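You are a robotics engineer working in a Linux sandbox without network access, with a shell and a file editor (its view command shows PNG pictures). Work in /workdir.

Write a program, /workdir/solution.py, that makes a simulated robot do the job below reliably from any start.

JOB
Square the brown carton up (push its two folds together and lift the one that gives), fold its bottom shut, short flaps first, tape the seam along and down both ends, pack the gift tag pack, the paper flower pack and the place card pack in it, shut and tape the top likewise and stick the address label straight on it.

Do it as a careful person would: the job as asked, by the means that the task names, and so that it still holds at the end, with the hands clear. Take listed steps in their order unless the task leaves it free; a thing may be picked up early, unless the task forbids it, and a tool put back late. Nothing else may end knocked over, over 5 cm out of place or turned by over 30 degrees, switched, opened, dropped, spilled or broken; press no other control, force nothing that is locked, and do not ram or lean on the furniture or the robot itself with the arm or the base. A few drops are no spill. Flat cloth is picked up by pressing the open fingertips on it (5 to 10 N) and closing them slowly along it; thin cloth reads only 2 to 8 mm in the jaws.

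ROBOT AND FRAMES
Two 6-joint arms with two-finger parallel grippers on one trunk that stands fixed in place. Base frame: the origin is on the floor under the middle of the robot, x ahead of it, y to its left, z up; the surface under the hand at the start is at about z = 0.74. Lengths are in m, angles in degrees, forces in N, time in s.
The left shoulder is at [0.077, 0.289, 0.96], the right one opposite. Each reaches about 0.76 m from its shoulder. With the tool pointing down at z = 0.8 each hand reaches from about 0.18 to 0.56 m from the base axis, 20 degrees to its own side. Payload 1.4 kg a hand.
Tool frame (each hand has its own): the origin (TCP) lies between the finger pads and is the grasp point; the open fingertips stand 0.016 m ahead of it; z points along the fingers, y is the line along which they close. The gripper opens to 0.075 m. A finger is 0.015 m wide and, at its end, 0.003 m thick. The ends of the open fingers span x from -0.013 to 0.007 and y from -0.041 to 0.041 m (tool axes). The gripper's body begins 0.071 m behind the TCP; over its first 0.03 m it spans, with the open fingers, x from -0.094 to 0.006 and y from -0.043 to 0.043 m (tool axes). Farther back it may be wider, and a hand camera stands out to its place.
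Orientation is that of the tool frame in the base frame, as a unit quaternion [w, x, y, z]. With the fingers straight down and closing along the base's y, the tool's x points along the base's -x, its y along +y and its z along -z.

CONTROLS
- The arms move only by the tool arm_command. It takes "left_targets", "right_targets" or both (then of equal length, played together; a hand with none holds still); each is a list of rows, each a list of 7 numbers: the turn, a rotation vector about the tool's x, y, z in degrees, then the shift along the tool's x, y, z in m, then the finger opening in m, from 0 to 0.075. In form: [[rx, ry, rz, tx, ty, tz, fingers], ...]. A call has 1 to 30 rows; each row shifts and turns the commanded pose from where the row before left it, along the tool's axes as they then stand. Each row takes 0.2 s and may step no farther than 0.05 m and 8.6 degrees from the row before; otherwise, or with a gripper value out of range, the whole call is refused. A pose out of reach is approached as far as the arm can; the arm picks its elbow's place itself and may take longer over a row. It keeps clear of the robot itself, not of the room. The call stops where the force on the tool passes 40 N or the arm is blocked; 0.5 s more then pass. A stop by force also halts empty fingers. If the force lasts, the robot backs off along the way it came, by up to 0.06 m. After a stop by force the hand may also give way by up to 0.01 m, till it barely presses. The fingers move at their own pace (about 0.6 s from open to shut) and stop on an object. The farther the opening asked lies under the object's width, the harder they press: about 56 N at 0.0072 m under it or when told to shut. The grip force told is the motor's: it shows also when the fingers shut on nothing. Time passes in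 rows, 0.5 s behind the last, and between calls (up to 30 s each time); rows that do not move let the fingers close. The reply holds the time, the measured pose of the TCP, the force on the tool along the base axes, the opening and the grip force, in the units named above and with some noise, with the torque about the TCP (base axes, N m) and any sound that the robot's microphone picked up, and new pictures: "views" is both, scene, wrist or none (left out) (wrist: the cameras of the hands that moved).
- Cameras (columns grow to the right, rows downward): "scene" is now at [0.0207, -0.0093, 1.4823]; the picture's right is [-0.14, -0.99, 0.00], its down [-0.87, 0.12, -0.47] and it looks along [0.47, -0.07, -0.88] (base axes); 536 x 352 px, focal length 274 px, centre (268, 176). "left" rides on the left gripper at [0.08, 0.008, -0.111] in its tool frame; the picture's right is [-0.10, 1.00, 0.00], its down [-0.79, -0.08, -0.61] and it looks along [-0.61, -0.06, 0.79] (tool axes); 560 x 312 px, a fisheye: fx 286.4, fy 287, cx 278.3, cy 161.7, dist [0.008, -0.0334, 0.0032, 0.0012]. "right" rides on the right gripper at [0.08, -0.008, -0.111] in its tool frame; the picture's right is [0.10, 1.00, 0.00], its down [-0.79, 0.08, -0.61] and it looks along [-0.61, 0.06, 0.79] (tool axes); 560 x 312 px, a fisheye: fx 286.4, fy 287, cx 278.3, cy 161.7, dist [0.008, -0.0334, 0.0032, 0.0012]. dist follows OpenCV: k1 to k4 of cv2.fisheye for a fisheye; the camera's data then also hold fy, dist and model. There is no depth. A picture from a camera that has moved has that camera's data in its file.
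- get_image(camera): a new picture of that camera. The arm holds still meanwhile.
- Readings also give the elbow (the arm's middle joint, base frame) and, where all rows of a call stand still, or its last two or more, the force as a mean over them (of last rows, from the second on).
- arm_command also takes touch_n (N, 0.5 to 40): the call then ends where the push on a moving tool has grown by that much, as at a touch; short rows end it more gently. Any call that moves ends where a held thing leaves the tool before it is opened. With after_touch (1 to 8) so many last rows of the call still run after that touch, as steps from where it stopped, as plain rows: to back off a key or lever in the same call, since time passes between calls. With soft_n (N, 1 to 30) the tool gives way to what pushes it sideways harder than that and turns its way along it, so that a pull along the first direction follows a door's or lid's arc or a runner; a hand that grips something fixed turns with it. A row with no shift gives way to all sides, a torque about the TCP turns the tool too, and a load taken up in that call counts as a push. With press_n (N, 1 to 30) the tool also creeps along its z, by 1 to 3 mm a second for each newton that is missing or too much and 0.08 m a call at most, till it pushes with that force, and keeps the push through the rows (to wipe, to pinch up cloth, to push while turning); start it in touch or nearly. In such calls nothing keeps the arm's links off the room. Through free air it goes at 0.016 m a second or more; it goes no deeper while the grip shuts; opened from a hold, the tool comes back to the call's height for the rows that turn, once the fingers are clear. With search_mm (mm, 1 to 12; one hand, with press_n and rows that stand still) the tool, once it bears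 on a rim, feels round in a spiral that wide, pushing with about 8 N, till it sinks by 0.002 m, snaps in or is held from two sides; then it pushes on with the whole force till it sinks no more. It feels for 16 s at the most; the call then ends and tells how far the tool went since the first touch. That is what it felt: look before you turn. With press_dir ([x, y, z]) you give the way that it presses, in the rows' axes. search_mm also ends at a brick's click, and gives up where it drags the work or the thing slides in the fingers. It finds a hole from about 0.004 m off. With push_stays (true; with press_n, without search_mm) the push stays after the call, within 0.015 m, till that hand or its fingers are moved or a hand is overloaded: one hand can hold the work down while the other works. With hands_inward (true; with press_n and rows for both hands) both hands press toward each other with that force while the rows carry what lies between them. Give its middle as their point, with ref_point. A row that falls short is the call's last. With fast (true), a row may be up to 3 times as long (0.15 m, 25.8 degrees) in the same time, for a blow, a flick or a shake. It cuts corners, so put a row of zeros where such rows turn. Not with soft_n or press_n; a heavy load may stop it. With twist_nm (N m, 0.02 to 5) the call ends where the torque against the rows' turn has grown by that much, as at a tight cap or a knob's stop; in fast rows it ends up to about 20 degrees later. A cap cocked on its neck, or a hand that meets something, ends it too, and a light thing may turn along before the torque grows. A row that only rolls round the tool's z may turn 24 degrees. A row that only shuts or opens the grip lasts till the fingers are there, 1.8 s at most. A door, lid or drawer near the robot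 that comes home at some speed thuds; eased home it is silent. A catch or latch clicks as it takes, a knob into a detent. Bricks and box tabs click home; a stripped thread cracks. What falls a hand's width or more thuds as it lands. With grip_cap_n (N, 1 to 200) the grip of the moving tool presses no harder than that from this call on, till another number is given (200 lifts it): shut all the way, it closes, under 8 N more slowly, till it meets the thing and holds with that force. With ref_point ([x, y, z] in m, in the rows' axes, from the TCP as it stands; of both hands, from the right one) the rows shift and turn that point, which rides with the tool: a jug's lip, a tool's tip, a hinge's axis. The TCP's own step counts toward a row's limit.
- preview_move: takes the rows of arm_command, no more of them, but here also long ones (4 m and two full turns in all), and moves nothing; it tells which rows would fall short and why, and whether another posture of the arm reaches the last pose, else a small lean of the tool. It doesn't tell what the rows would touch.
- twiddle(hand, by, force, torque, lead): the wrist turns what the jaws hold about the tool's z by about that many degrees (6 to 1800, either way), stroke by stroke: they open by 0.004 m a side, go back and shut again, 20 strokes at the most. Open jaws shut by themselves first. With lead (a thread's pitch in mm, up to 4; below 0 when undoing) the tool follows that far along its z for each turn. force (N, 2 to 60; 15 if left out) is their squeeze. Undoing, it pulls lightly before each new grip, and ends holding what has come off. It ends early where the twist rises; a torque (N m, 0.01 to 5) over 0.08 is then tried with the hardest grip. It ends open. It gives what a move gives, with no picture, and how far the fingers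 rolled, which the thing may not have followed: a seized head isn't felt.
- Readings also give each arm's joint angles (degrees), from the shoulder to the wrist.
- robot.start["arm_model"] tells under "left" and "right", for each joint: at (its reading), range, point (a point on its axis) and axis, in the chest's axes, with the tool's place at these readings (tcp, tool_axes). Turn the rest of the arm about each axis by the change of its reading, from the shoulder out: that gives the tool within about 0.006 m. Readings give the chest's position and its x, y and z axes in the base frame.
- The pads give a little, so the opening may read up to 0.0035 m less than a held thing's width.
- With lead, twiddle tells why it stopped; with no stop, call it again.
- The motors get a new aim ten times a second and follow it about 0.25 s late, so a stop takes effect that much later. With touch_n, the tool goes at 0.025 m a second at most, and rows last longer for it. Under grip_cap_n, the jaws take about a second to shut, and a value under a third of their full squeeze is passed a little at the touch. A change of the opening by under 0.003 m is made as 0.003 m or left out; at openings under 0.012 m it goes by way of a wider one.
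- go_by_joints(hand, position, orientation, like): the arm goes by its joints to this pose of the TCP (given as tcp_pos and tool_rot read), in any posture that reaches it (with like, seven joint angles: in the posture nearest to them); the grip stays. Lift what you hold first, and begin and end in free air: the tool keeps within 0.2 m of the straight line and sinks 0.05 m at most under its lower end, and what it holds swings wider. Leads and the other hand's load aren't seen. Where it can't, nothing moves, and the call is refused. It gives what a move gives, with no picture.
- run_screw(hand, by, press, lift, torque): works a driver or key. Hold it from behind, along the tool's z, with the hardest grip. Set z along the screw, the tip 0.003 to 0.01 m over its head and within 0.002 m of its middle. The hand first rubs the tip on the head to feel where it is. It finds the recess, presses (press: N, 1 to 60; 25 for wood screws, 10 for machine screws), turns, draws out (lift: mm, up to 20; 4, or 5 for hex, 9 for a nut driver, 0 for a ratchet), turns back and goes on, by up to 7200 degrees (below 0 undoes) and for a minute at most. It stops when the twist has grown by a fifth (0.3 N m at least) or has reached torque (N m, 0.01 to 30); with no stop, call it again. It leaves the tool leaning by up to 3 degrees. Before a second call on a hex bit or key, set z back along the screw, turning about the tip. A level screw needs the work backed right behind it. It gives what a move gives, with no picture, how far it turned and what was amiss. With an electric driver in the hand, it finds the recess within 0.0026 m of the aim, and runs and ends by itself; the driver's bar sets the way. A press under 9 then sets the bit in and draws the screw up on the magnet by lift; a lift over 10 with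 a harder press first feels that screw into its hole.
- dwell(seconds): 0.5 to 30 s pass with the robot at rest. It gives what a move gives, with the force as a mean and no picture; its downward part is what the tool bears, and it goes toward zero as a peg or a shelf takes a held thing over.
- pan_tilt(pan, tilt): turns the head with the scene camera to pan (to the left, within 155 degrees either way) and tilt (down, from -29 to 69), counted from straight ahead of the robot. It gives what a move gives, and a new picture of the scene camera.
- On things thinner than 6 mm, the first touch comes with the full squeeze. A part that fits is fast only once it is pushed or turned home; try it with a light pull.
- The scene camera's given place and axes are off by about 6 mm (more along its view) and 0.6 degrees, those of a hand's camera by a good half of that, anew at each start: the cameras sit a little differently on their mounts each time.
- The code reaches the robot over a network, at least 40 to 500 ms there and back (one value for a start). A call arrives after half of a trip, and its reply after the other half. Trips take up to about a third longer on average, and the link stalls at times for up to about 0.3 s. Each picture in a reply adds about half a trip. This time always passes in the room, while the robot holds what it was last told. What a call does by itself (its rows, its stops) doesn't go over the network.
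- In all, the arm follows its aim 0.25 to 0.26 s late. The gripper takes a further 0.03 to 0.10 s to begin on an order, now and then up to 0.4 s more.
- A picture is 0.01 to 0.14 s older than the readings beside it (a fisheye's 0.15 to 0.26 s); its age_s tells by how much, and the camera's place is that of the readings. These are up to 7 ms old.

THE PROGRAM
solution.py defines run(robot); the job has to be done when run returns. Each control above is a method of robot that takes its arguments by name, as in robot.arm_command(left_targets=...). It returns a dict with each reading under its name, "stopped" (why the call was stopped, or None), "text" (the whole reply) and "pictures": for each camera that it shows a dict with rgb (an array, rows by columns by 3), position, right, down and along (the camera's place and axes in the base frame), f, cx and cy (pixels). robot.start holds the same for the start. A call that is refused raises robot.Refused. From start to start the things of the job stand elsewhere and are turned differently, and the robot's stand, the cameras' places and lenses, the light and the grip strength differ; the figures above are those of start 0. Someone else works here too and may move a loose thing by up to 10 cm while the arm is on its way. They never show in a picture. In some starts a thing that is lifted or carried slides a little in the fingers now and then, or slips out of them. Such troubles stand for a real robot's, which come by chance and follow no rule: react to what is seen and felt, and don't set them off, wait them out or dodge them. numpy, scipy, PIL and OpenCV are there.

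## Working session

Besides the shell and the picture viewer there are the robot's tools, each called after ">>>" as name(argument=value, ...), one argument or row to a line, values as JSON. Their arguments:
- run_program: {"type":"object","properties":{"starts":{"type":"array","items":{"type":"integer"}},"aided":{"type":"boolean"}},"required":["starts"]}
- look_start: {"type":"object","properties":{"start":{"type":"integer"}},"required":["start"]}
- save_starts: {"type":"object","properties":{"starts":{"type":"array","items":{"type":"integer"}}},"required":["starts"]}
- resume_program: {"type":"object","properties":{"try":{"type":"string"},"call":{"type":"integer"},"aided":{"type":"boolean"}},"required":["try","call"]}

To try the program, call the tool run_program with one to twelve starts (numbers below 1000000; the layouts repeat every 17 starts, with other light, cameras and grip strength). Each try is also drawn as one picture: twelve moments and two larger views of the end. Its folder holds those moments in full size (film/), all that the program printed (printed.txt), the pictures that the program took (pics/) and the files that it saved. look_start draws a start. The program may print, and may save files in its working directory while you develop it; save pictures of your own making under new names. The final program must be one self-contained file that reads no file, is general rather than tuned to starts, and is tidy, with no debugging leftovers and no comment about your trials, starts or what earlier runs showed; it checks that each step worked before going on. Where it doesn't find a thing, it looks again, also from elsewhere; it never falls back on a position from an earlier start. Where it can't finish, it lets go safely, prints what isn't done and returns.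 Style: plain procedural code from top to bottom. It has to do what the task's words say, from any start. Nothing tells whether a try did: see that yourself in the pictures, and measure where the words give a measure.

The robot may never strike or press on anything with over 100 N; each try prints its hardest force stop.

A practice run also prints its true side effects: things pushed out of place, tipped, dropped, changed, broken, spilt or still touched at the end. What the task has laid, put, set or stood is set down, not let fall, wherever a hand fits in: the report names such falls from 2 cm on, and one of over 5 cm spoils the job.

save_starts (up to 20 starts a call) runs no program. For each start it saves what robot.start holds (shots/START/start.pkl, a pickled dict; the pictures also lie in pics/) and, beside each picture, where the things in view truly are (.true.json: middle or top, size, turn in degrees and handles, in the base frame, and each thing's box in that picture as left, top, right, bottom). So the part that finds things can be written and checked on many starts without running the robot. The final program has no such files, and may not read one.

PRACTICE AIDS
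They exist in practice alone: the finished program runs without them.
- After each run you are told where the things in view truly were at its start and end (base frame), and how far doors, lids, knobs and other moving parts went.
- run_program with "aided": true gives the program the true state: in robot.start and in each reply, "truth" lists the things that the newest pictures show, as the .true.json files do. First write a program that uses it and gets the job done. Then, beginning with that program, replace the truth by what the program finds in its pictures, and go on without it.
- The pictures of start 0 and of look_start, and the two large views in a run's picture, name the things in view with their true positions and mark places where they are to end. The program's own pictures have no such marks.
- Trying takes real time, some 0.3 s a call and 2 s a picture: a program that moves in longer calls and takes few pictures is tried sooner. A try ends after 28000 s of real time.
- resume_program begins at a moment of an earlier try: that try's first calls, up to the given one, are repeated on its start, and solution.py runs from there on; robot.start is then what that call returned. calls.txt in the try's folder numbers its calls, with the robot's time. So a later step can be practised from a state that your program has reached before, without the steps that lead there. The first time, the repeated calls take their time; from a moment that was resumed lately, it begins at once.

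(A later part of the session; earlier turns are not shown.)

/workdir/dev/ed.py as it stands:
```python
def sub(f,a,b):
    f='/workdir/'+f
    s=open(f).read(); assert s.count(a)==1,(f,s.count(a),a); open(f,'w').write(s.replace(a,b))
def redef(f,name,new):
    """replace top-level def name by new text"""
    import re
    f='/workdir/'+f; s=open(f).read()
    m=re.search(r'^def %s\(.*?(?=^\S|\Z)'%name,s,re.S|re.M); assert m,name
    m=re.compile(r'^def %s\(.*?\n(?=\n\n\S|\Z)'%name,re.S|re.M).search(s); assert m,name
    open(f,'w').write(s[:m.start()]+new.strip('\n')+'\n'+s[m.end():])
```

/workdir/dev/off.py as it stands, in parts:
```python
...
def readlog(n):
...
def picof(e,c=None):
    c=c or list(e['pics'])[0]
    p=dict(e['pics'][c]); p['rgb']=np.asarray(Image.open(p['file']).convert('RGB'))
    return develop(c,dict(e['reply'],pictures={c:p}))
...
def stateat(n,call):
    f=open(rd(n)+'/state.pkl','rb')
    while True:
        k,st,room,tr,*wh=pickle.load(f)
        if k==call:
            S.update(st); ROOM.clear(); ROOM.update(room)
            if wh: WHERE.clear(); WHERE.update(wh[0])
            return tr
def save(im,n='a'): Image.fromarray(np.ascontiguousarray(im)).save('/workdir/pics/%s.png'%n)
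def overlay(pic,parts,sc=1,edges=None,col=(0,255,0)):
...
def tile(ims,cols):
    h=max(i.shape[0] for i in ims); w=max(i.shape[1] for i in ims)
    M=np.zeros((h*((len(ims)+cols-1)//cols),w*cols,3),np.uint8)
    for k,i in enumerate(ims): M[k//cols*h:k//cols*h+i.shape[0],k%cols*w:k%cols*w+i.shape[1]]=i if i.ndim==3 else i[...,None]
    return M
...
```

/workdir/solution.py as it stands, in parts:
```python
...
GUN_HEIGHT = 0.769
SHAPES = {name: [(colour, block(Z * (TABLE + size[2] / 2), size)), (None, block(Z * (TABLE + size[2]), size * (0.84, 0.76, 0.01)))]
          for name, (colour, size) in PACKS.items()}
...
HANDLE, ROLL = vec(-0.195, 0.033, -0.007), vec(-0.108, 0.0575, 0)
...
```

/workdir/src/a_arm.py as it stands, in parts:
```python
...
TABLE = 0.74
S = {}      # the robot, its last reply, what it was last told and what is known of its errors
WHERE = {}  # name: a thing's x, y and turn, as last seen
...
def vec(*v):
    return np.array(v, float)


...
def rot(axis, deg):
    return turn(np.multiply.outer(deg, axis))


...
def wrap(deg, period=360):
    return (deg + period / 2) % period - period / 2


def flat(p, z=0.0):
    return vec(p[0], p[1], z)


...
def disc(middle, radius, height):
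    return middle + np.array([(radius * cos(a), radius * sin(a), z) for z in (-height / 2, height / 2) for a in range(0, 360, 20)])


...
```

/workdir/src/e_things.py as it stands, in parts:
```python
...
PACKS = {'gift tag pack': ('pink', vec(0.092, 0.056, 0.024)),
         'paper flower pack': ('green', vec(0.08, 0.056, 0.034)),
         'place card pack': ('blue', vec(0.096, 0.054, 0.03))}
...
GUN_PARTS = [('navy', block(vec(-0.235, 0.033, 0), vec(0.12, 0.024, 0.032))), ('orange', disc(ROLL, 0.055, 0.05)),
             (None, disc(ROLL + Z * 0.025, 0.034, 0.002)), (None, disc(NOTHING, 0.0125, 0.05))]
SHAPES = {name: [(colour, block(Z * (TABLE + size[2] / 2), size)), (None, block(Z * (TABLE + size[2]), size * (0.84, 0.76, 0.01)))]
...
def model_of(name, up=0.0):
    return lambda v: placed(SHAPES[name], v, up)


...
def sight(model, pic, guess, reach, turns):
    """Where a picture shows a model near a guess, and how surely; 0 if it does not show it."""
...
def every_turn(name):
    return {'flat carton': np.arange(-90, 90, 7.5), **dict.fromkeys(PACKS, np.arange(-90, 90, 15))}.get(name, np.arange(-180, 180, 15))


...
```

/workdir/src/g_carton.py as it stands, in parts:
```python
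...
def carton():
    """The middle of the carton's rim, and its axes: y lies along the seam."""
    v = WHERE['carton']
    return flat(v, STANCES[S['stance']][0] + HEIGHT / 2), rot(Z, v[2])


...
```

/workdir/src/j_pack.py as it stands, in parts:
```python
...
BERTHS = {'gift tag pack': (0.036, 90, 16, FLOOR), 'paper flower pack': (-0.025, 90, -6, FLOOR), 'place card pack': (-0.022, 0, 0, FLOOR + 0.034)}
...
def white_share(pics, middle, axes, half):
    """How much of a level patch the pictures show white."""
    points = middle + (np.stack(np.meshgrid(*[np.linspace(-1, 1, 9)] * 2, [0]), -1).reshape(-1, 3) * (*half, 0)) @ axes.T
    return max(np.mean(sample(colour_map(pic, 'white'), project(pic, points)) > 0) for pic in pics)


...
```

View /workdir/pics/a.png

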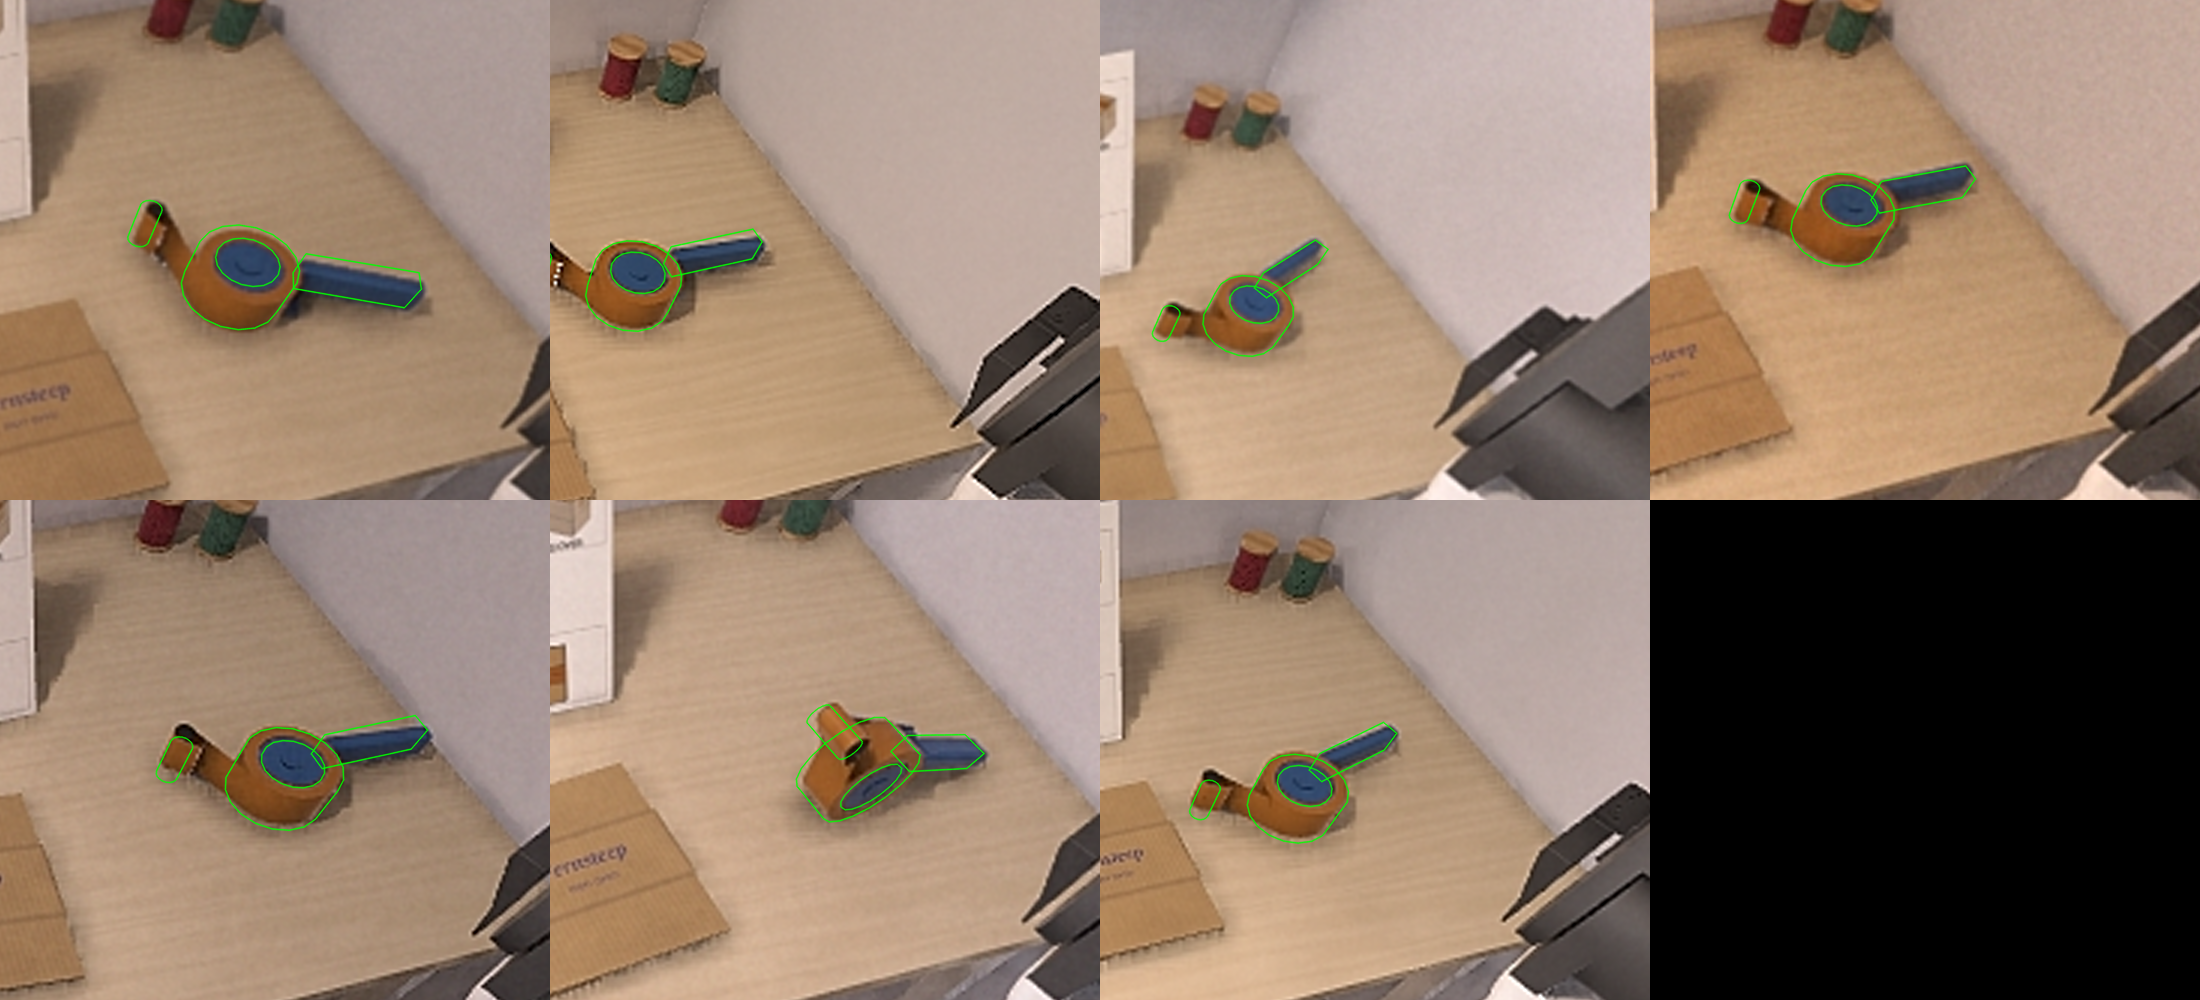

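```bash
cd /workdir; cat > /tmp/t2.py <<'EOF'
exec(open('/workdir/dev/off.py').read())
def setg(hub,r):
    G=GUN_PARTS[:2]+[(hub,disc(ROLL+Z*0.025,r,0.002)),GUN_PARTS[3]]
    SHAPES['gun'] = [(colour, corners + Z * GUN_HEIGHT) for colour, corners in G]
    SHAPES['standing gun'] = [(colour, (corners - ROLL) @ (rot(Y, -21) @ rot(X, -90)).T + Z * (TABLE + 0.055)) for colour, corners in G]
def tv(t): return np.r_[(flat(t['centre']) + rot(Z, t['yaw']) @ vec(0.141, -0.05, 0))[:2],t['yaw']]
def herr(v,t):
    w=tv(t); return np.r_[((flat(v)+rot(Z,v[2])@HANDLE-flat(w)-rot(Z,w[2])@HANDLE)*1000)[:2],wrap(v[2]-w[2])].round().astype(int)
for r in sorted(glob.glob('/workdir/runs/077*')):
    r=os.path.basename(r); L=readlog(r)
    E=[e for e in L if 'scene' in e['pics'] and any(t.startswith('landed') for t in e['tags'])]
    if not E: continue
    H=[e for e in L if 'right' in e['pics'] and any(t.startswith('take_gun') for t in e['tags'])][:2]
    for hub,rr in ((None,0.034),('navy',0.037)):
        setg(hub,rr)
        e=E[0]; T=stateat(r,e['n']); pic=picof(e); out=[]
        for name in ('gun','standing gun'):
            v,sure=sight(model_of(name),pic,(0.52,-0.55,0),0.3,every_turn(name)); out.append('%s %.2f %.2f'%(name[0],*S['seen'][1:]))
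            if name=='gun': out.append(str(herr(v,T['blue tape gun'])))
        for e in H:
            T=stateat(r,e['n']); v,sure=sight(model_of('gun'),picof(e),WHERE['gun'],0.11,(-24,-12,0,12,24)); out.append('| %s %.2f %.2f'%(herr(v,T['blue tape gun']),*S['seen'][1:]))
        print(r[4:],hub,*out)
EOF
python3 /tmp/t2.py
```

```text
start0 None g 0.63 0.48 [7 1 2] s 0.51 0.29 | [ 4 -1  0] 0.70 0.31 | [ 2  2 -1] 0.76 0.57
start0 navy g 0.66 0.44 [-4  7 -1] s 0.47 0.32 | [ 2 -1  0] 0.74 0.40 | [ 2  2 -1] 0.75 0.59
start35 None g 0.63 0.57 [3 7 4] s 0.50 0.25 | [ 6 -3 -1] 0.68 0.32 | [ 1 -4  1] 0.72 0.55
start35 navy g 0.67 0.68 [-5  6 -2] s 0.49 0.31 | [ 3 -3 -1] 0.72 0.37 | [ 1 -3  1] 0.75 0.57
start36 None g 0.47 0.36 [-10   6  -2] s 0.50 0.30 | [6 1 0] 0.69 0.32 | [ 1  2 -1] 0.74 0.63
start36 navy g 0.55 0.36 [-10   6  -2] s 0.47 0.30 | [1 0 0] 0.73 0.37 | [ 1  2 -1] 0.78 0.68
start38 None g 0.55 0.44 [-1  8 -2] s 0.51 0.25 | [7 1 0] 0.71 0.36 | [5 0 2] 0.75 0.57
start38 navy g 0.62 0.35 [-3  3 -1] s 0.43 0.26 | [6 1 0] 0.76 0.39 | [5 0 2] 0.80 0.64
start39 None g 0.59 0.36 [ 1 11  6] s 0.52 0.35 | [6 0 3] 0.65 0.20 | [0 1 0] 0.75 0.60
start39 navy g 0.63 0.38 [ 1 12  5] s 0.47 0.16 | [ 2 -2  2] 0.71 0.32 | [0 1 0] 0.78 0.62
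start40 None g 0.35 0.30 [  3 -18 -15] s 0.54 0.20 | [ 9 -1  2] 0.68 0.28 | [4 2 0] 0.76 0.68
start40 navy g 0.30 0.26 [  1 -24 -14] s 0.49 0.27 | [ 8 -2  2] 0.73 0.34 | [4 2 0] 0.80 0.71
start41 None g 0.56 0.33 [-5  9  4] s 0.52 0.35 | [9 0 0] 0.68 0.35 | [5 1 0] 0.75 0.63
start41 navy g 0.62 0.36 [5 8 5] s 0.45 0.24 | [8 0 0] 0.73 0.41 | [5 1 0] 0.79 0.64
```

```bash
cd /workdir; python3 - <<'EOF'
exec(open('/workdir/dev/ed.py').read())
sub('src/e_things.py',"(None, disc(ROLL + Z * 0.025, 0.034, 0.002))","('navy', disc(ROLL + Z * 0.025, 0.037, 0.002))")
EOF
cat > /tmp/t3.py <<'EOF'
exec(open('/workdir/dev/off.py').read())
ims=[]
for r in ('076_start9','076_start10','076_start0'):
    L=readlog(r)
    E=[e for e in L if 'right' in e['pics'] and e['tags'][3].startswith('run')]
    for e,name in zip(E,PACKS):
        T=stateat(r,e['n']); pic=picof(e); rim,W=carton()
        v,sure=sight(model_of(name,BERTHS[name][3]),pic,WHERE['carton'][:3],0.08,every_turn(name))
        t=T[name]; print(r,name,S['seen'][1:],((flat(v)-flat(t['centre']))*1000).round(),round(wrap(v[2]-t['yaw'],180)),((vec(*t['centre'])-flat(rim,TABLE))@W*1000).round())
        ims.append(overlay(pic,model_of(name,BERTHS[name][3])(v)))
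    W3=[i for i,e in enumerate(L) if 'scene' in e['pics'] and any(t.startswith('watch') for t in e['tags'])]
    for i in W3[-2:]:
        stateat(r,L[i]['n']+2); rim,W=carton(); pics=[picof(e) for e in L[i:i+3]]
        f=rot(Z,WHERE['feeder'][2])
        print('label',[round(white_share([p], rim + W @ vec(-0.031, 0, 0.003), W, (0.022, 0.04)),2) for p in pics],'feeder',white_share(pics[:1], flat(WHERE['feeder'], 0.815) - f @ X * 0.022, f, (0.025, 0.02)))
    e=[e for e in L if 'scene' in e['pics']][1]; stateat(r,60); f=rot(Z,WHERE['feeder'][2]); print('feeder at start',white_share([picof(e)], flat(WHERE['feeder'], 0.815) - f @ X * 0.022, f, (0.025, 0.02)))
save(tile(ims,3))
EOF
python3 /tmp/t3.py
```

```text
076_start9 gift tag pack (0.83, np.float64(0.53)) [1. 2. 0.] -1 [38. -1. 19.]
076_start9 paper flower pack (0.86, np.float64(0.8)) [ 1. -0.  0.] 0 [-28.  -2.  24.]
076_start9 place card pack (0.66, np.float64(0.92)) [ 1. -1.  0.] 0 [-22.  -2.  56.]
label [np.float64(0.0), np.float64(0.0), np.float64(0.0)] feeder 0.0
label [np.float64(0.8), np.float64(0.95), np.float64(0.98)] feeder 0.0
feeder at start 1.0
076_start10 gift tag pack (0.89, np.float64(0.43)) [ 0. -1.  0.] 0 [45. -4. 19.]
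076_start10 paper flower pack (0.94, np.float64(0.7)) [-2.  2.  0.] 0 [-25.  -1.  24.]
076_start10 place card pack (0.68, np.float64(0.71)) [-2.  1.  0.] 0 [-19.  -0.  56.]
label [np.float64(0.0), np.float64(0.0), np.float64(0.0)] feeder 0.0
label [np.float64(0.89), np.float64(0.81), np.float64(0.95)] feeder 0.0
feeder at start 1.0
076_start0 gift tag pack (0.87, np.float64(0.61)) [-1. -0.  0.] -1 [45.  1. 19.]
076_start0 paper flower pack (0.88, np.float64(0.71)) [-2.  1.  0.] 0 [-29.   0.  24.]
076_start0 place card pack (0.7, np.float64(0.87)) [-3. -1.  0.] 0 [-17.   1.  56.]
label [np.float64(0.21), np.float64(0.32), np.float64(0.25)] feeder 0.0
label [np.float64(0.0), np.float64(0.0), np.float64(0.0)] feeder 0.0
feeder at start 1.0
```

View /workdir/pics/a.png

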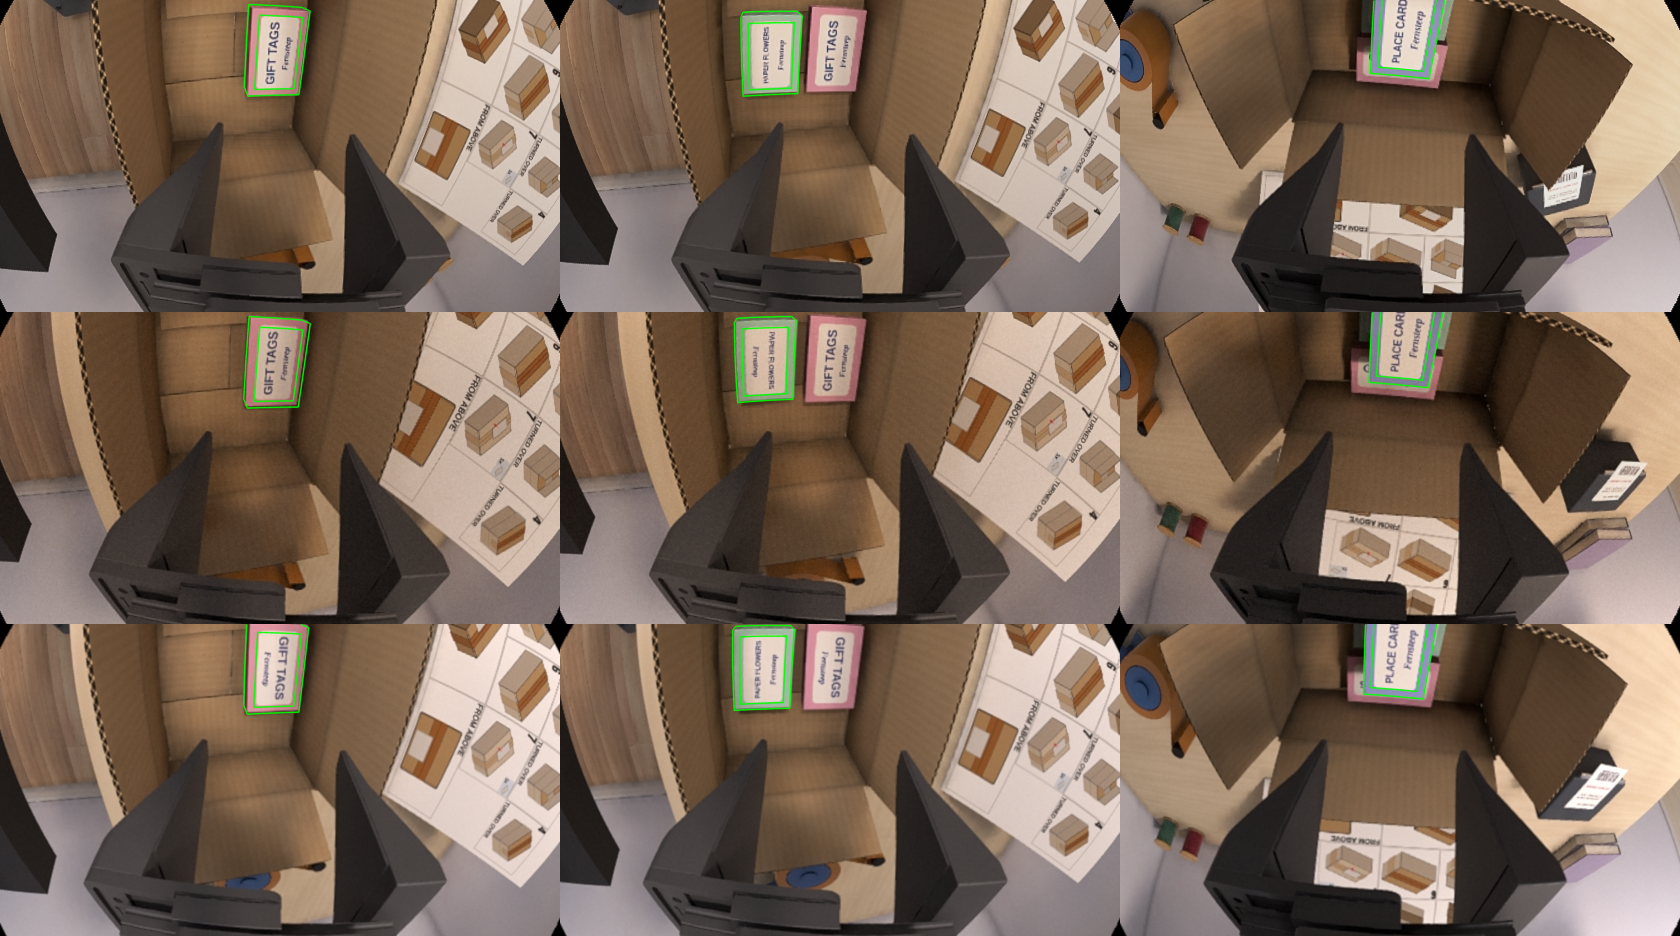

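```bash
cd /workdir && mkdir -p bak/src078 && cp src/* bak/src078/ && wc -l src/* && cat dev/mk.sh && cat src/a_arm.py
```

```text
  146 src/a_arm.py
   96 src/b_plan.py
  177 src/c_move.py
  232 src/d_see.py
   66 src/e_things.py
  181 src/f_survey.py
  128 src/g_carton.py
  262 src/h_fold.py
  317 src/i_tape.py
  217 src/j_pack.py
   81 src/k_run.py
 1903 total
#!/bin/bash
# mk.sh [X.py] [RUNDIR CALL]: dev build; mk.sh final: clean build
cd /workdir
if [ "$1" = final ]; then cat src/?_*.py | grep -v "#dev$" > solution.py; python3 -m py_compile solution.py && date; exit; fi
cat src/?_*.py dev/y_dev.py dev/diag.py dev/common.py > solution.py; [ -n "$1" ] && [ "$1" != - ] && cat dev/$1 >> solution.py
python3 - "$2" "$3" >> solution.py <<'PY'
import sys,glob,pickle,base64
if sys.argv[1]:
    call=int(sys.argv[2])
    f=open(glob.glob('/workdir/runs/%s*'%sys.argv[1])[0]+'/state.pkl','rb'); st=None
    while True:
        try: n,*s=pickle.load(f)
        except EOFError: break
        if n==call: st=s
    assert st is not None
    print('\nRESUME_CALL=%d\nRESUME=%r'%(call,base64.b64encode(pickle.dumps(st))))
else: print('\nRESUME_CALL=0\nRESUME=None')
PY
cat dev/z_dev.py >> solution.py; python3 -m py_compile solution.py && date
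"""Squares a carton up, tapes its bottom, packs it, tapes its top and labels it."""
import math

import cv2
import numpy as np
from scipy.optimize import least_squares
from scipy.spatial.transform import Rotation

X, Y, Z = np.eye(3)
NOTHING = np.zeros(3)
HANDS = ('left', 'right')
SIDE = {'left': 1.0, 'right': -1.0}
OTHER = {'left': 'right', 'right': 'left'}
TABLE = 0.74

S = {}      # the robot, its last reply, what it was last told and what is known of its errors
WHERE = {}  # name: a thing's x, y and turn, as last seen
ROOM = {}   # name: the boxes (middle, axes, half sizes) that stand for a thing when moves are planned


class Trouble(Exception):
    """A step did not work."""


# ---------------------------------------------------------------- geometry

def vec(*v):
    return np.array(v, float)


def unit(v):
    return np.asarray(v, float) / np.linalg.norm(v)


def turn(v):
    """The matrix of a rotation vector in degrees."""
    return Rotation.from_rotvec(np.radians(v)).as_matrix()


def rot(axis, deg):
    return turn(np.multiply.outer(deg, axis))


def rotvec(R):
    return np.degrees(Rotation.from_matrix(R).as_rotvec())


def frame(z, x):
    z = unit(z)
    x = unit(x - z * (x @ z))
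    return np.column_stack([x, np.cross(z, x), z])


def sin(deg):
    return math.sin(math.radians(deg))


def cos(deg):
    return math.cos(math.radians(deg))


def wrap(deg, period=360):
    return (deg + period / 2) % period - period / 2


def flat(p, z=0.0):
    return vec(p[0], p[1], z)


def block(middle, size, axes=np.eye(3)):
    """The corners of a box as a prism: those of its base, then those of its top."""
    return middle + (np.array([(x, y, z) for z in (-1, 1) for x, y in ((-1, -1), (1, -1), (1, 1), (-1, 1))]) * size / 2) @ axes.T


def disc(middle, radius, height):
    return middle + np.array([(radius * cos(a), radius * sin(a), z) for z in (-height / 2, height / 2) for a in range(0, 360, 20)])


DOWN = frame(-Z, -X)


# ---------------------------------------------------------------- the arms

JOINT_LOW = vec(-140, -80, 22, -86, 6, -116)
JOINT_HIGH = vec(165, 110, 172, 85, 174, 116)
JOINT_STIFFNESS = vec(320, 350, 280, 12, 12, 12)
WRIST = vec(0.044, 0, 0.1665)
TIP = vec(0, 0, 0.016)
AS_READ = np.zeros(11)


def arm_root(h, errors):
    """An arm's errors are those of its six joints (degrees), and its root's shift (mm) and tilt (degrees)."""
    errors = S['errors'][h] if errors is None else errors
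    return errors[:6], vec(0.06, 0.3 * SIDE[h], 0.96) + errors[6:9] / 1000, turn(vec(*errors[9:], 0))


def links(h, q, errors=None):
    """Origin and axes of the upper arm, the forearm, the wrist and the tool, for one set of joint angles or many."""
    zeros, root, tilt = arm_root(h, errors)
    s, q = SIDE[h], (q + zeros).T
    swing = tilt @ rot(Z, -s * q[0])
    shoulder = root + swing @ vec(0.02, 0, 0)
    upper = swing @ rot(Y, q[1])
    elbow = shoulder + upper @ vec(0, 0, 0.264)
    fore = upper @ rot(Y, q[2])
    bent = fore @ rot(Y, q[3])
    wrist = elbow + fore @ vec(-0.06, 0, 0.245) + bent @ vec(0, 0, 0.074)
    R = bent @ rot(X, -s * (q[4] - 90)) @ rot(Z, -s * q[5])
    return (shoulder, upper), (elbow, fore), (wrist, bent), (wrist + R @ WRIST, R)


def fk(h, q, errors=None):
    return links(h, q, errors)[3]


def ik(h, p, R, errors=None):
    zeros, root, tilt = arm_root(h, errors)
    s, w, R = SIDE[h], (p - R @ WRIST - root) @ tilt, tilt.T @ R
    swing = math.atan2(w[1], w[0])
    c, n = math.cos(swing), math.sin(swing)
    x, _, z = R.T @ np.array([[c, -n, 0], [n, c, 0], [0, 0, 1]])
    pitch = (math.atan2(z[0], z[2]) + 1) % (2 * math.pi) - 1
    side = math.asin(max(-1, min(1, -z[1])))
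    cp, sp, cs, ss = math.cos(pitch), math.sin(pitch), math.cos(side), math.sin(side)
    roll = math.atan2(x @ (sp * ss, cs, cp * ss), x @ (cp, 0, -sp))
    u, v = math.hypot(w[0], w[1]) - 0.02 - 0.074 * sp, w[2] - 0.074 * cp
    a, b, d = 0.264, math.hypot(0.245, 0.06), math.hypot(u, v)
    bend = math.acos(max(-1, min(1, (d * d - a * a - b * b) / (2 * a * b))))
    q2 = math.atan2(u, v) - math.atan2(b * math.sin(bend), a + b * math.cos(bend))
    q3 = bend + math.atan2(0.06, 0.245) - max(0.0, d - a - b) * 10
    return np.degrees([-s * swing, q2, q3, pitch - q2 - q3, math.pi / 2 - s * side, -s * roll]) - zeros


def leeway(q):
    """By how many degrees the joints stay inside their ranges."""
    return min((q - JOINT_LOW).min(), (JOINT_HIGH - q).min())


def joint_torques(h, q, loads):
    """What the joints must give for the hand to exert these forces at these points."""
    (shoulder, upper), (elbow, fore), (wrist, bent), (_, R) = links(h, q)
    s, across = SIDE[h], upper[:, 1]
    axes = np.array([-s * Z, across, across, across, -s * bent[:, 0], -s * R[:, 2]])
    points = np.array([vec(0.06, 0.3 * s, 0), shoulder, elbow, wrist - 0.074 * bent[:, 2], wrist, wrist])
    return sum(((axes * np.cross(at - points, f)).sum(1) for f, at in loads), np.zeros(6))
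```

```bash
cd /workdir && cat src/b_plan.py src/c_move.py
```

```text
# ---------------------------------------------------------------- keeping clear

ARM_BALLS = (np.array([(0, 0, z, 0.045) for z in np.linspace(0, 0.264, 6)]),
             np.array([(-0.06, 0, z, 0.036) for z in np.linspace(0, 0.245, 7)] + [(-0.02, 0, 0, 0.072), (-0.06, 0, 0.245, 0.048)]),
             np.array([(-0.04, 0, 0, 0.035), (-0.085, 0, 0, 0.035)]))
FINGER_BALLS = np.array([(-0.001, 0.002, 0.01, 0.007), (-0.008, 0.004, -0.005, 0.012), (-0.014, 0.005, -0.025, 0.018),
                         (-0.012, 0.008, -0.05, 0.018), (-0.045, 0.008, -0.045, 0.018), (-0.08, 0.008, -0.06, 0.016)])
HAND_BALLS = np.array([(x, y, -0.081, 0.019) for x in (-0.08, -0.045, -0.01) for y in (-0.028, 0, 0.028)]
                      + [(-0.045, 0, z, 0.03) for z in (-0.115, -0.14, -0.17)]
                      + [(0.03, 0, -0.122, 0.008), (0.055, 0, -0.122, 0.008), (0.088, 0, -0.121, 0.027)])
ROBOT_PLATE = (vec(-0.1, 0, 0.85), np.eye(3), vec(0.25, 0.41, 0.05))
ROBOT_MAST = (vec(-0.05, 0, 1.2), np.eye(3), vec(0.08, 0.08, 0.35))


def balls(h, q, opening=None, load=True):
    """Middles and radii of the balls that stand for an arm and what it holds; the upper arm's come first."""
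    finger = FINGER_BALLS + (0, (S['grip'][h] if opening is None else opening) / 2, 0, 0)
    groups = ARM_BALLS + (np.vstack([HAND_BALLS, finger, finger * (1, -1, 1, 1), *LOAD_BALLS.get(load and S['held'][h], ())]),)
    middles = [o[..., None, :] + g[:, :3] @ np.swapaxes(A, -1, -2) for (o, A), g in zip(links(h, q), groups)]
    return np.concatenate(middles, -2), np.concatenate([g[:, 3] for g in groups])


def outside(points, box):
    middle, axes, half = box
    e = np.abs((points - middle) @ axes) - half
    return np.linalg.norm(np.maximum(e, 0), axis=-1) + np.minimum(e.max(-1), 0)


def room_gap(h, q, opening=None, but=()):
    """How far the arm stays from itself, the table and all things but those named."""
    middles, radii = balls(h, q, opening)
    own = np.linalg.norm(middles[..., 17:, None, :] - middles[..., None, :4, :], axis=-1).min(-1) - radii[17:] - 0.05
    middles, radii = middles[..., 3:, :], radii[3:]
    d = middles[..., 2] - TABLE
    for box in [b for name in ROOM if name not in but for b in ROOM[name]] + [ROBOT_PLATE, ROBOT_MAST]:
        d = np.minimum(d, outside(middles, box))
    return np.minimum((d - radii).min(-1), own.min(-1))


def arm_gap(q):
    """How far the two arms stay from each other."""
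    (a, ra), (b, rb) = (balls(h, q[h]) for h in HANDS)
    a, b = a[..., 6:, None, :], b[..., None, 6:, :]
    return (np.linalg.norm(a - b, axis=-1) - ra[6:, None] - rb[6:]).min((-1, -2))


def ease(h, goal, opening, but=()):
    """How well a hand gets to a goal: the least of its joints' leeway (degrees) and its room (mm)."""
    q = ik(h, *goal[:2])
    return leeway(q) if leeway(q) < 0 else min(leeway(q), 1000 * room_gap(h, q, opening, but) + 6)


def joint_rows(h, way):
    """Joint angles along a way, as far apart as one row may go."""
    p, R = fk(h, way)
    steps = np.maximum(np.linalg.norm(np.diff(p, axis=0), axis=1) / 0.046,
                       np.linalg.norm(rotvec(np.swapaxes(R[:-1], 1, 2) @ R[1:]), axis=1) / 7.9)
    along = np.concatenate([[0], np.cumsum(steps + 1e-9)])
    at = np.linspace(0, along[-1], math.ceil(along[-1]) + 1)
    return np.column_stack([np.interp(at, along, joint) for joint in way.T])


def lack(gaps, wanted):
    """By how much each point of a way lacks the wanted room; near its ends it needs no more than there."""
    grown = np.linspace(0, 0.2, gaps.shape[-1])
    return np.maximum(0, np.minimum(wanted, np.minimum(gaps[..., :1] + grown, gaps[..., -1:] + grown[::-1])) - gaps)


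def free_way(h, q0, q1, other=None, but=()):
    """A short way between two sets of joint angles that keeps clear of the room and of the other arm, or None."""
    t = np.linspace(0, 1, 28)
    waves = np.sin(np.outer(t, (1, 2, 3)) * math.pi)

    def judge(bends):
        ways = q0 + np.outer(t, q1 - q0) + waves @ bends
        ways = np.clip(ways, np.minimum(JOINT_LOW, np.minimum(q0, q1)), np.maximum(JOINT_HIGH, np.maximum(q0, q1)))
        every = ways.reshape(-1, 6)
        short = lack(room_gap(h, every, but=but).reshape(len(ways), -1), 0.035)
        if other is not None:
            short = np.maximum(short, lack(arm_gap({h: every, OTHER[h]: other}).reshape(len(ways), -1), 0.05))
        length = np.linalg.norm(np.diff(ways, axis=1) * (1.5, 1.5, 1.2, 1, 1, 0.8), axis=2).sum(1)
        cost = length + 1500 * short.sum(1) + 6000 * short.max(1)
        rank = np.argsort(cost)
        return cost[rank[0]], short[rank[0]].max(), ways[rank[0]], bends[rank[:8]]
    best = judge(np.zeros((1, 3, 6)))
    rng = np.random.default_rng(0)
    for width in (1.0, 1.5, 2.2):
        if best[1] > 0.012:
            middle, spread = np.zeros((3, 6)), np.outer((1, 0.5, 0.3), (12, 14, 18, 18, 14, 14)) * width
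            for _ in range(9):
                found = judge(middle + spread * rng.normal(size=(50, 3, 6)))
                middle, spread = found[3].mean(0), 0.45 * spread + 0.55 * found[3].std(0)
                best = min(best, found, key=lambda f: f[0])
    return joint_rows(h, best[2]) if best[1] <= 0.024 else None


# ---------------------------------------------------------------- moving

def call(control, **arguments):
    try:
        S['reply'] = {**S['reply'], **getattr(S['robot'], control)(**arguments)}
    except S['robot'].Refused as refusal:
        raise Trouble(str(refusal))
    return S['reply']


def joints(h, reply=None):
    reply = reply or S['reply']
    w, x, y, z = reply[h + '_tool_rot']
    return ik(h, vec(*reply[h + '_tcp_pos']), Rotation.from_quat([x, y, z, w]).as_matrix(), AS_READ)


def pose(h):
    """Where the tool is."""
    return fk(h, joints(h))


def gap(h):
    return S['reply'][h + '_finger_gap']


def lag(h, q):
    """How far the tool is from where these joint angles put it, in cm or in pairs of degrees."""
    (p, R), (P, Q) = pose(h), fk(h, q)
    return max(100 * np.linalg.norm(P - p), np.linalg.norm(rotvec(R.T @ Q)) / 2)


def take_as_told(h):
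    S['told'][h] = joints(h)
    S['aim'][h] = (*pose(h), [])


def anchor(h):
    """Rows are steps from the commanded pose. Where the count of that has gone astray, it is set anew."""
    if lag(h, S['told'][h]) > 1:
        take_as_told(h)
        call('go_by_joints', hand=h, position=S['reply'][h + '_tcp_pos'], orientation=S['reply'][h + '_tool_rot'], like=S['reply'][h + '_joint angles'])


def play(ways, grips=None, hold=0, **options):
    """Sends joint angles as rows, the same number for each hand."""
    ways = {h: np.vstack([way, *[way[-1:]] * hold]) for h, way in ways.items()}
    S['grip'].update(grips or {})
    for first in range(0, max(len(way) for way in ways.values()), 30):
        for h, way in ways.items():
            p, R = fk(h, np.vstack([S['told'][h], way[first:first + 30]]), AS_READ)
            back = np.swapaxes(R[:-1], 1, 2)
            options[h + '_targets'] = np.column_stack([rotvec(back @ R[1:]), np.einsum('nij,nj->ni', back, np.diff(p, axis=0)),
                                                       np.full(len(back), S['grip'][h])]).tolist()
        reply = call('arm_command', **options)
        S['sounds'] += heard(reply)  #dev
        S['told'].update({h: way[:first + 30][-1] for h, way in ways.items()})
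        if reply['stopped'] or ('out of reach' in reply['text'] and any(lag(h, S['told'][h]) > 3 for h in ways)):
            for h in ways:
                take_as_told(h)
            raise Trouble(reply['stopped'] or 'a move is out of reach')


def within_reach(h, p, R, pivot, low=JOINT_LOW, high=JOINT_HIGH):
    """Joint angles inside their ranges for a pose; where need be, the tool leans about the pivot."""
    def wrong(q):
        P, Q = fk(h, q)
        return np.r_[(P + Q @ pivot - p - R @ pivot) * 3000, rotvec(R.T @ Q)]
    q = ik(h, p, R)
    if np.all((low <= q) & (q <= high)):
        return q
    return least_squares(wrong, np.clip(q, low + 0.1, high - 0.1), bounds=(low, high), xtol=1e-5, ftol=1e-5).x


def order_for(h, p, R, loads):
    """The joint angles to ask for, so that the tool stands at p and R and exerts the loads (force, point in its own axes)."""
    def bend(q):
        P, Q = fk(h, q)
        return np.degrees(joint_torques(h, q, [(f, P + Q @ at) for f, at in loads]) / JOINT_STIFFNESS)
    first = bend(np.clip(ik(h, p, R), JOINT_LOW, JOINT_HIGH))
    q = within_reach(h, p, R, loads[0][1] if loads else NOTHING, JOINT_LOW - np.minimum(first, 0), JOINT_HIGH - np.maximum(first, 0))
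    return np.clip(q + bend(q), JOINT_LOW - 1, JOINT_HIGH + 1)


def tip(p, R, force=NOTHING):
    """The goal that has the fingertips at p, pushing with that force."""
    return p - R @ TIP, R, [(force, TIP)]


def go(step=0.03, grip=None, hold=0, **ways):
    """Moves the hands in straight lines through their lists of (p, R, loads)."""
    orders = {h: [] for h in ways}
    for k in range(max(len(way) for way in ways.values())):
        ends = {h: (S['aim'][h], way[min(k, len(way) - 1)]) for h, way in ways.items()}
        count = max(1, math.ceil(max(np.linalg.norm(b[0] - a[0]) for a, b in ends.values()) / step - 1e-6))
        while True:
            part = {}
            for h, (a, b) in ends.items():
                v = rotvec(a[1].T @ b[1])
                part[h] = [order_for(h, a[0] + (b[0] - a[0]) * t, a[1] @ turn(v * t),
                                     [(f * (1 - t), at) for f, at in a[2]] + [(f * t, at) for f, at in b[2]])
                           for t in np.arange(1, count + 1) / count]
            poses = [fk(h, [(orders[h] or [S['told'][h]])[-1]] + part[h]) for h in ways]
            worst = max(max(np.linalg.norm(np.diff(p, axis=0), axis=1).max() / 0.048,
                            np.linalg.norm(rotvec(np.swapaxes(R[:-1], 1, 2) @ R[1:]), axis=1).max() / min(8.3, 420 * step)) for p, R in poses)
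            if worst <= 1:
                break
            if count > 80:
                raise Trouble('a move is out of reach')
            count = max(count + 1, math.ceil(count * worst))
        for h in ways:
            orders[h] += part[h]
            S['aim'][h] = ends[h][1]
    play({h: np.array(orders[h]) for h in ways}, None if grip is None else dict.fromkeys(ways, grip), hold)


def fingers(h, opening, hold=2, squeeze=200):
    play({h: S['told'][h][None]}, {h: opening}, hold, grip_cap_n=squeeze)


def let_go(h, opening):
    S['held'][h] = None
    fingers(h, opening)


def travel(grip=None, but=(), **goals):
    """Takes the hands through free air to their (p, R, loads), together where they can."""
    for h in goals:
        anchor(h)
    now, end = dict(S['told']), {h: order_for(h, *goal) for h, goal in goals.items()}
    plans = []
    if len(goals) == 2:
        ways = {h: free_way(h, now[h], end[h], but=but) for h in HANDS}
        if all(way is not None for way in ways.values()):
            count = max(len(way) for way in ways.values())
            ways = {h: way[np.minimum(np.arange(count), len(way) - 1)] for h, way in ways.items()}
            if lack(arm_gap(ways), 0.05).max() < 0.012:
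                plans = [ways]
    for order in (list(goals), list(goals)[::-1]):
        if not plans:
            stands = dict(now)
            for h in order:
                plans.append({h: free_way(h, now[h], end[h], stands[OTHER[h]], but)})
                stands[h] = end[h]
            if any(way is None for ways in plans for way in ways.values()):
                plans = []
    if not plans:
        raise Trouble('no free way for the hand')
    for ways in plans:
        play({h: way[1:] for h, way in ways.items()}, None if grip is None else dict.fromkeys(ways, grip))
        S['aim'].update({h: goals[h] for h in ways})


def aim_as_told():
    S['aim'] = {h: (*fk(h, S['told'][h]), []) for h in HANDS}


def both(goal, stages, **options):
    """Moves both hands through the goals that goal(h, *stage) gives."""
    go(**{h: [goal(h, *stage) for stage in stages] for h in HANDS}, **options)


def fingertips(h):
    p, R = pose(h)
    return p + R @ TIP


def begin(robot):
    for known in (S, WHERE, ROOM):
        known.clear()
    S.update(robot=robot, reply=robot.start, told={}, aim={}, colours={}, guesses=[], errors=dict.fromkeys(HANDS, AS_READ))
    S.update(held=dict.fromkeys(HANDS), mount=dict.fromkeys(('scene',) + HANDS, np.zeros(6)))
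    S['grip'] = {h: min(gap(h), 0.075) for h in HANDS}
    S['sounds'] = []  #dev
    for h in HANDS:
        take_as_told(h)
```

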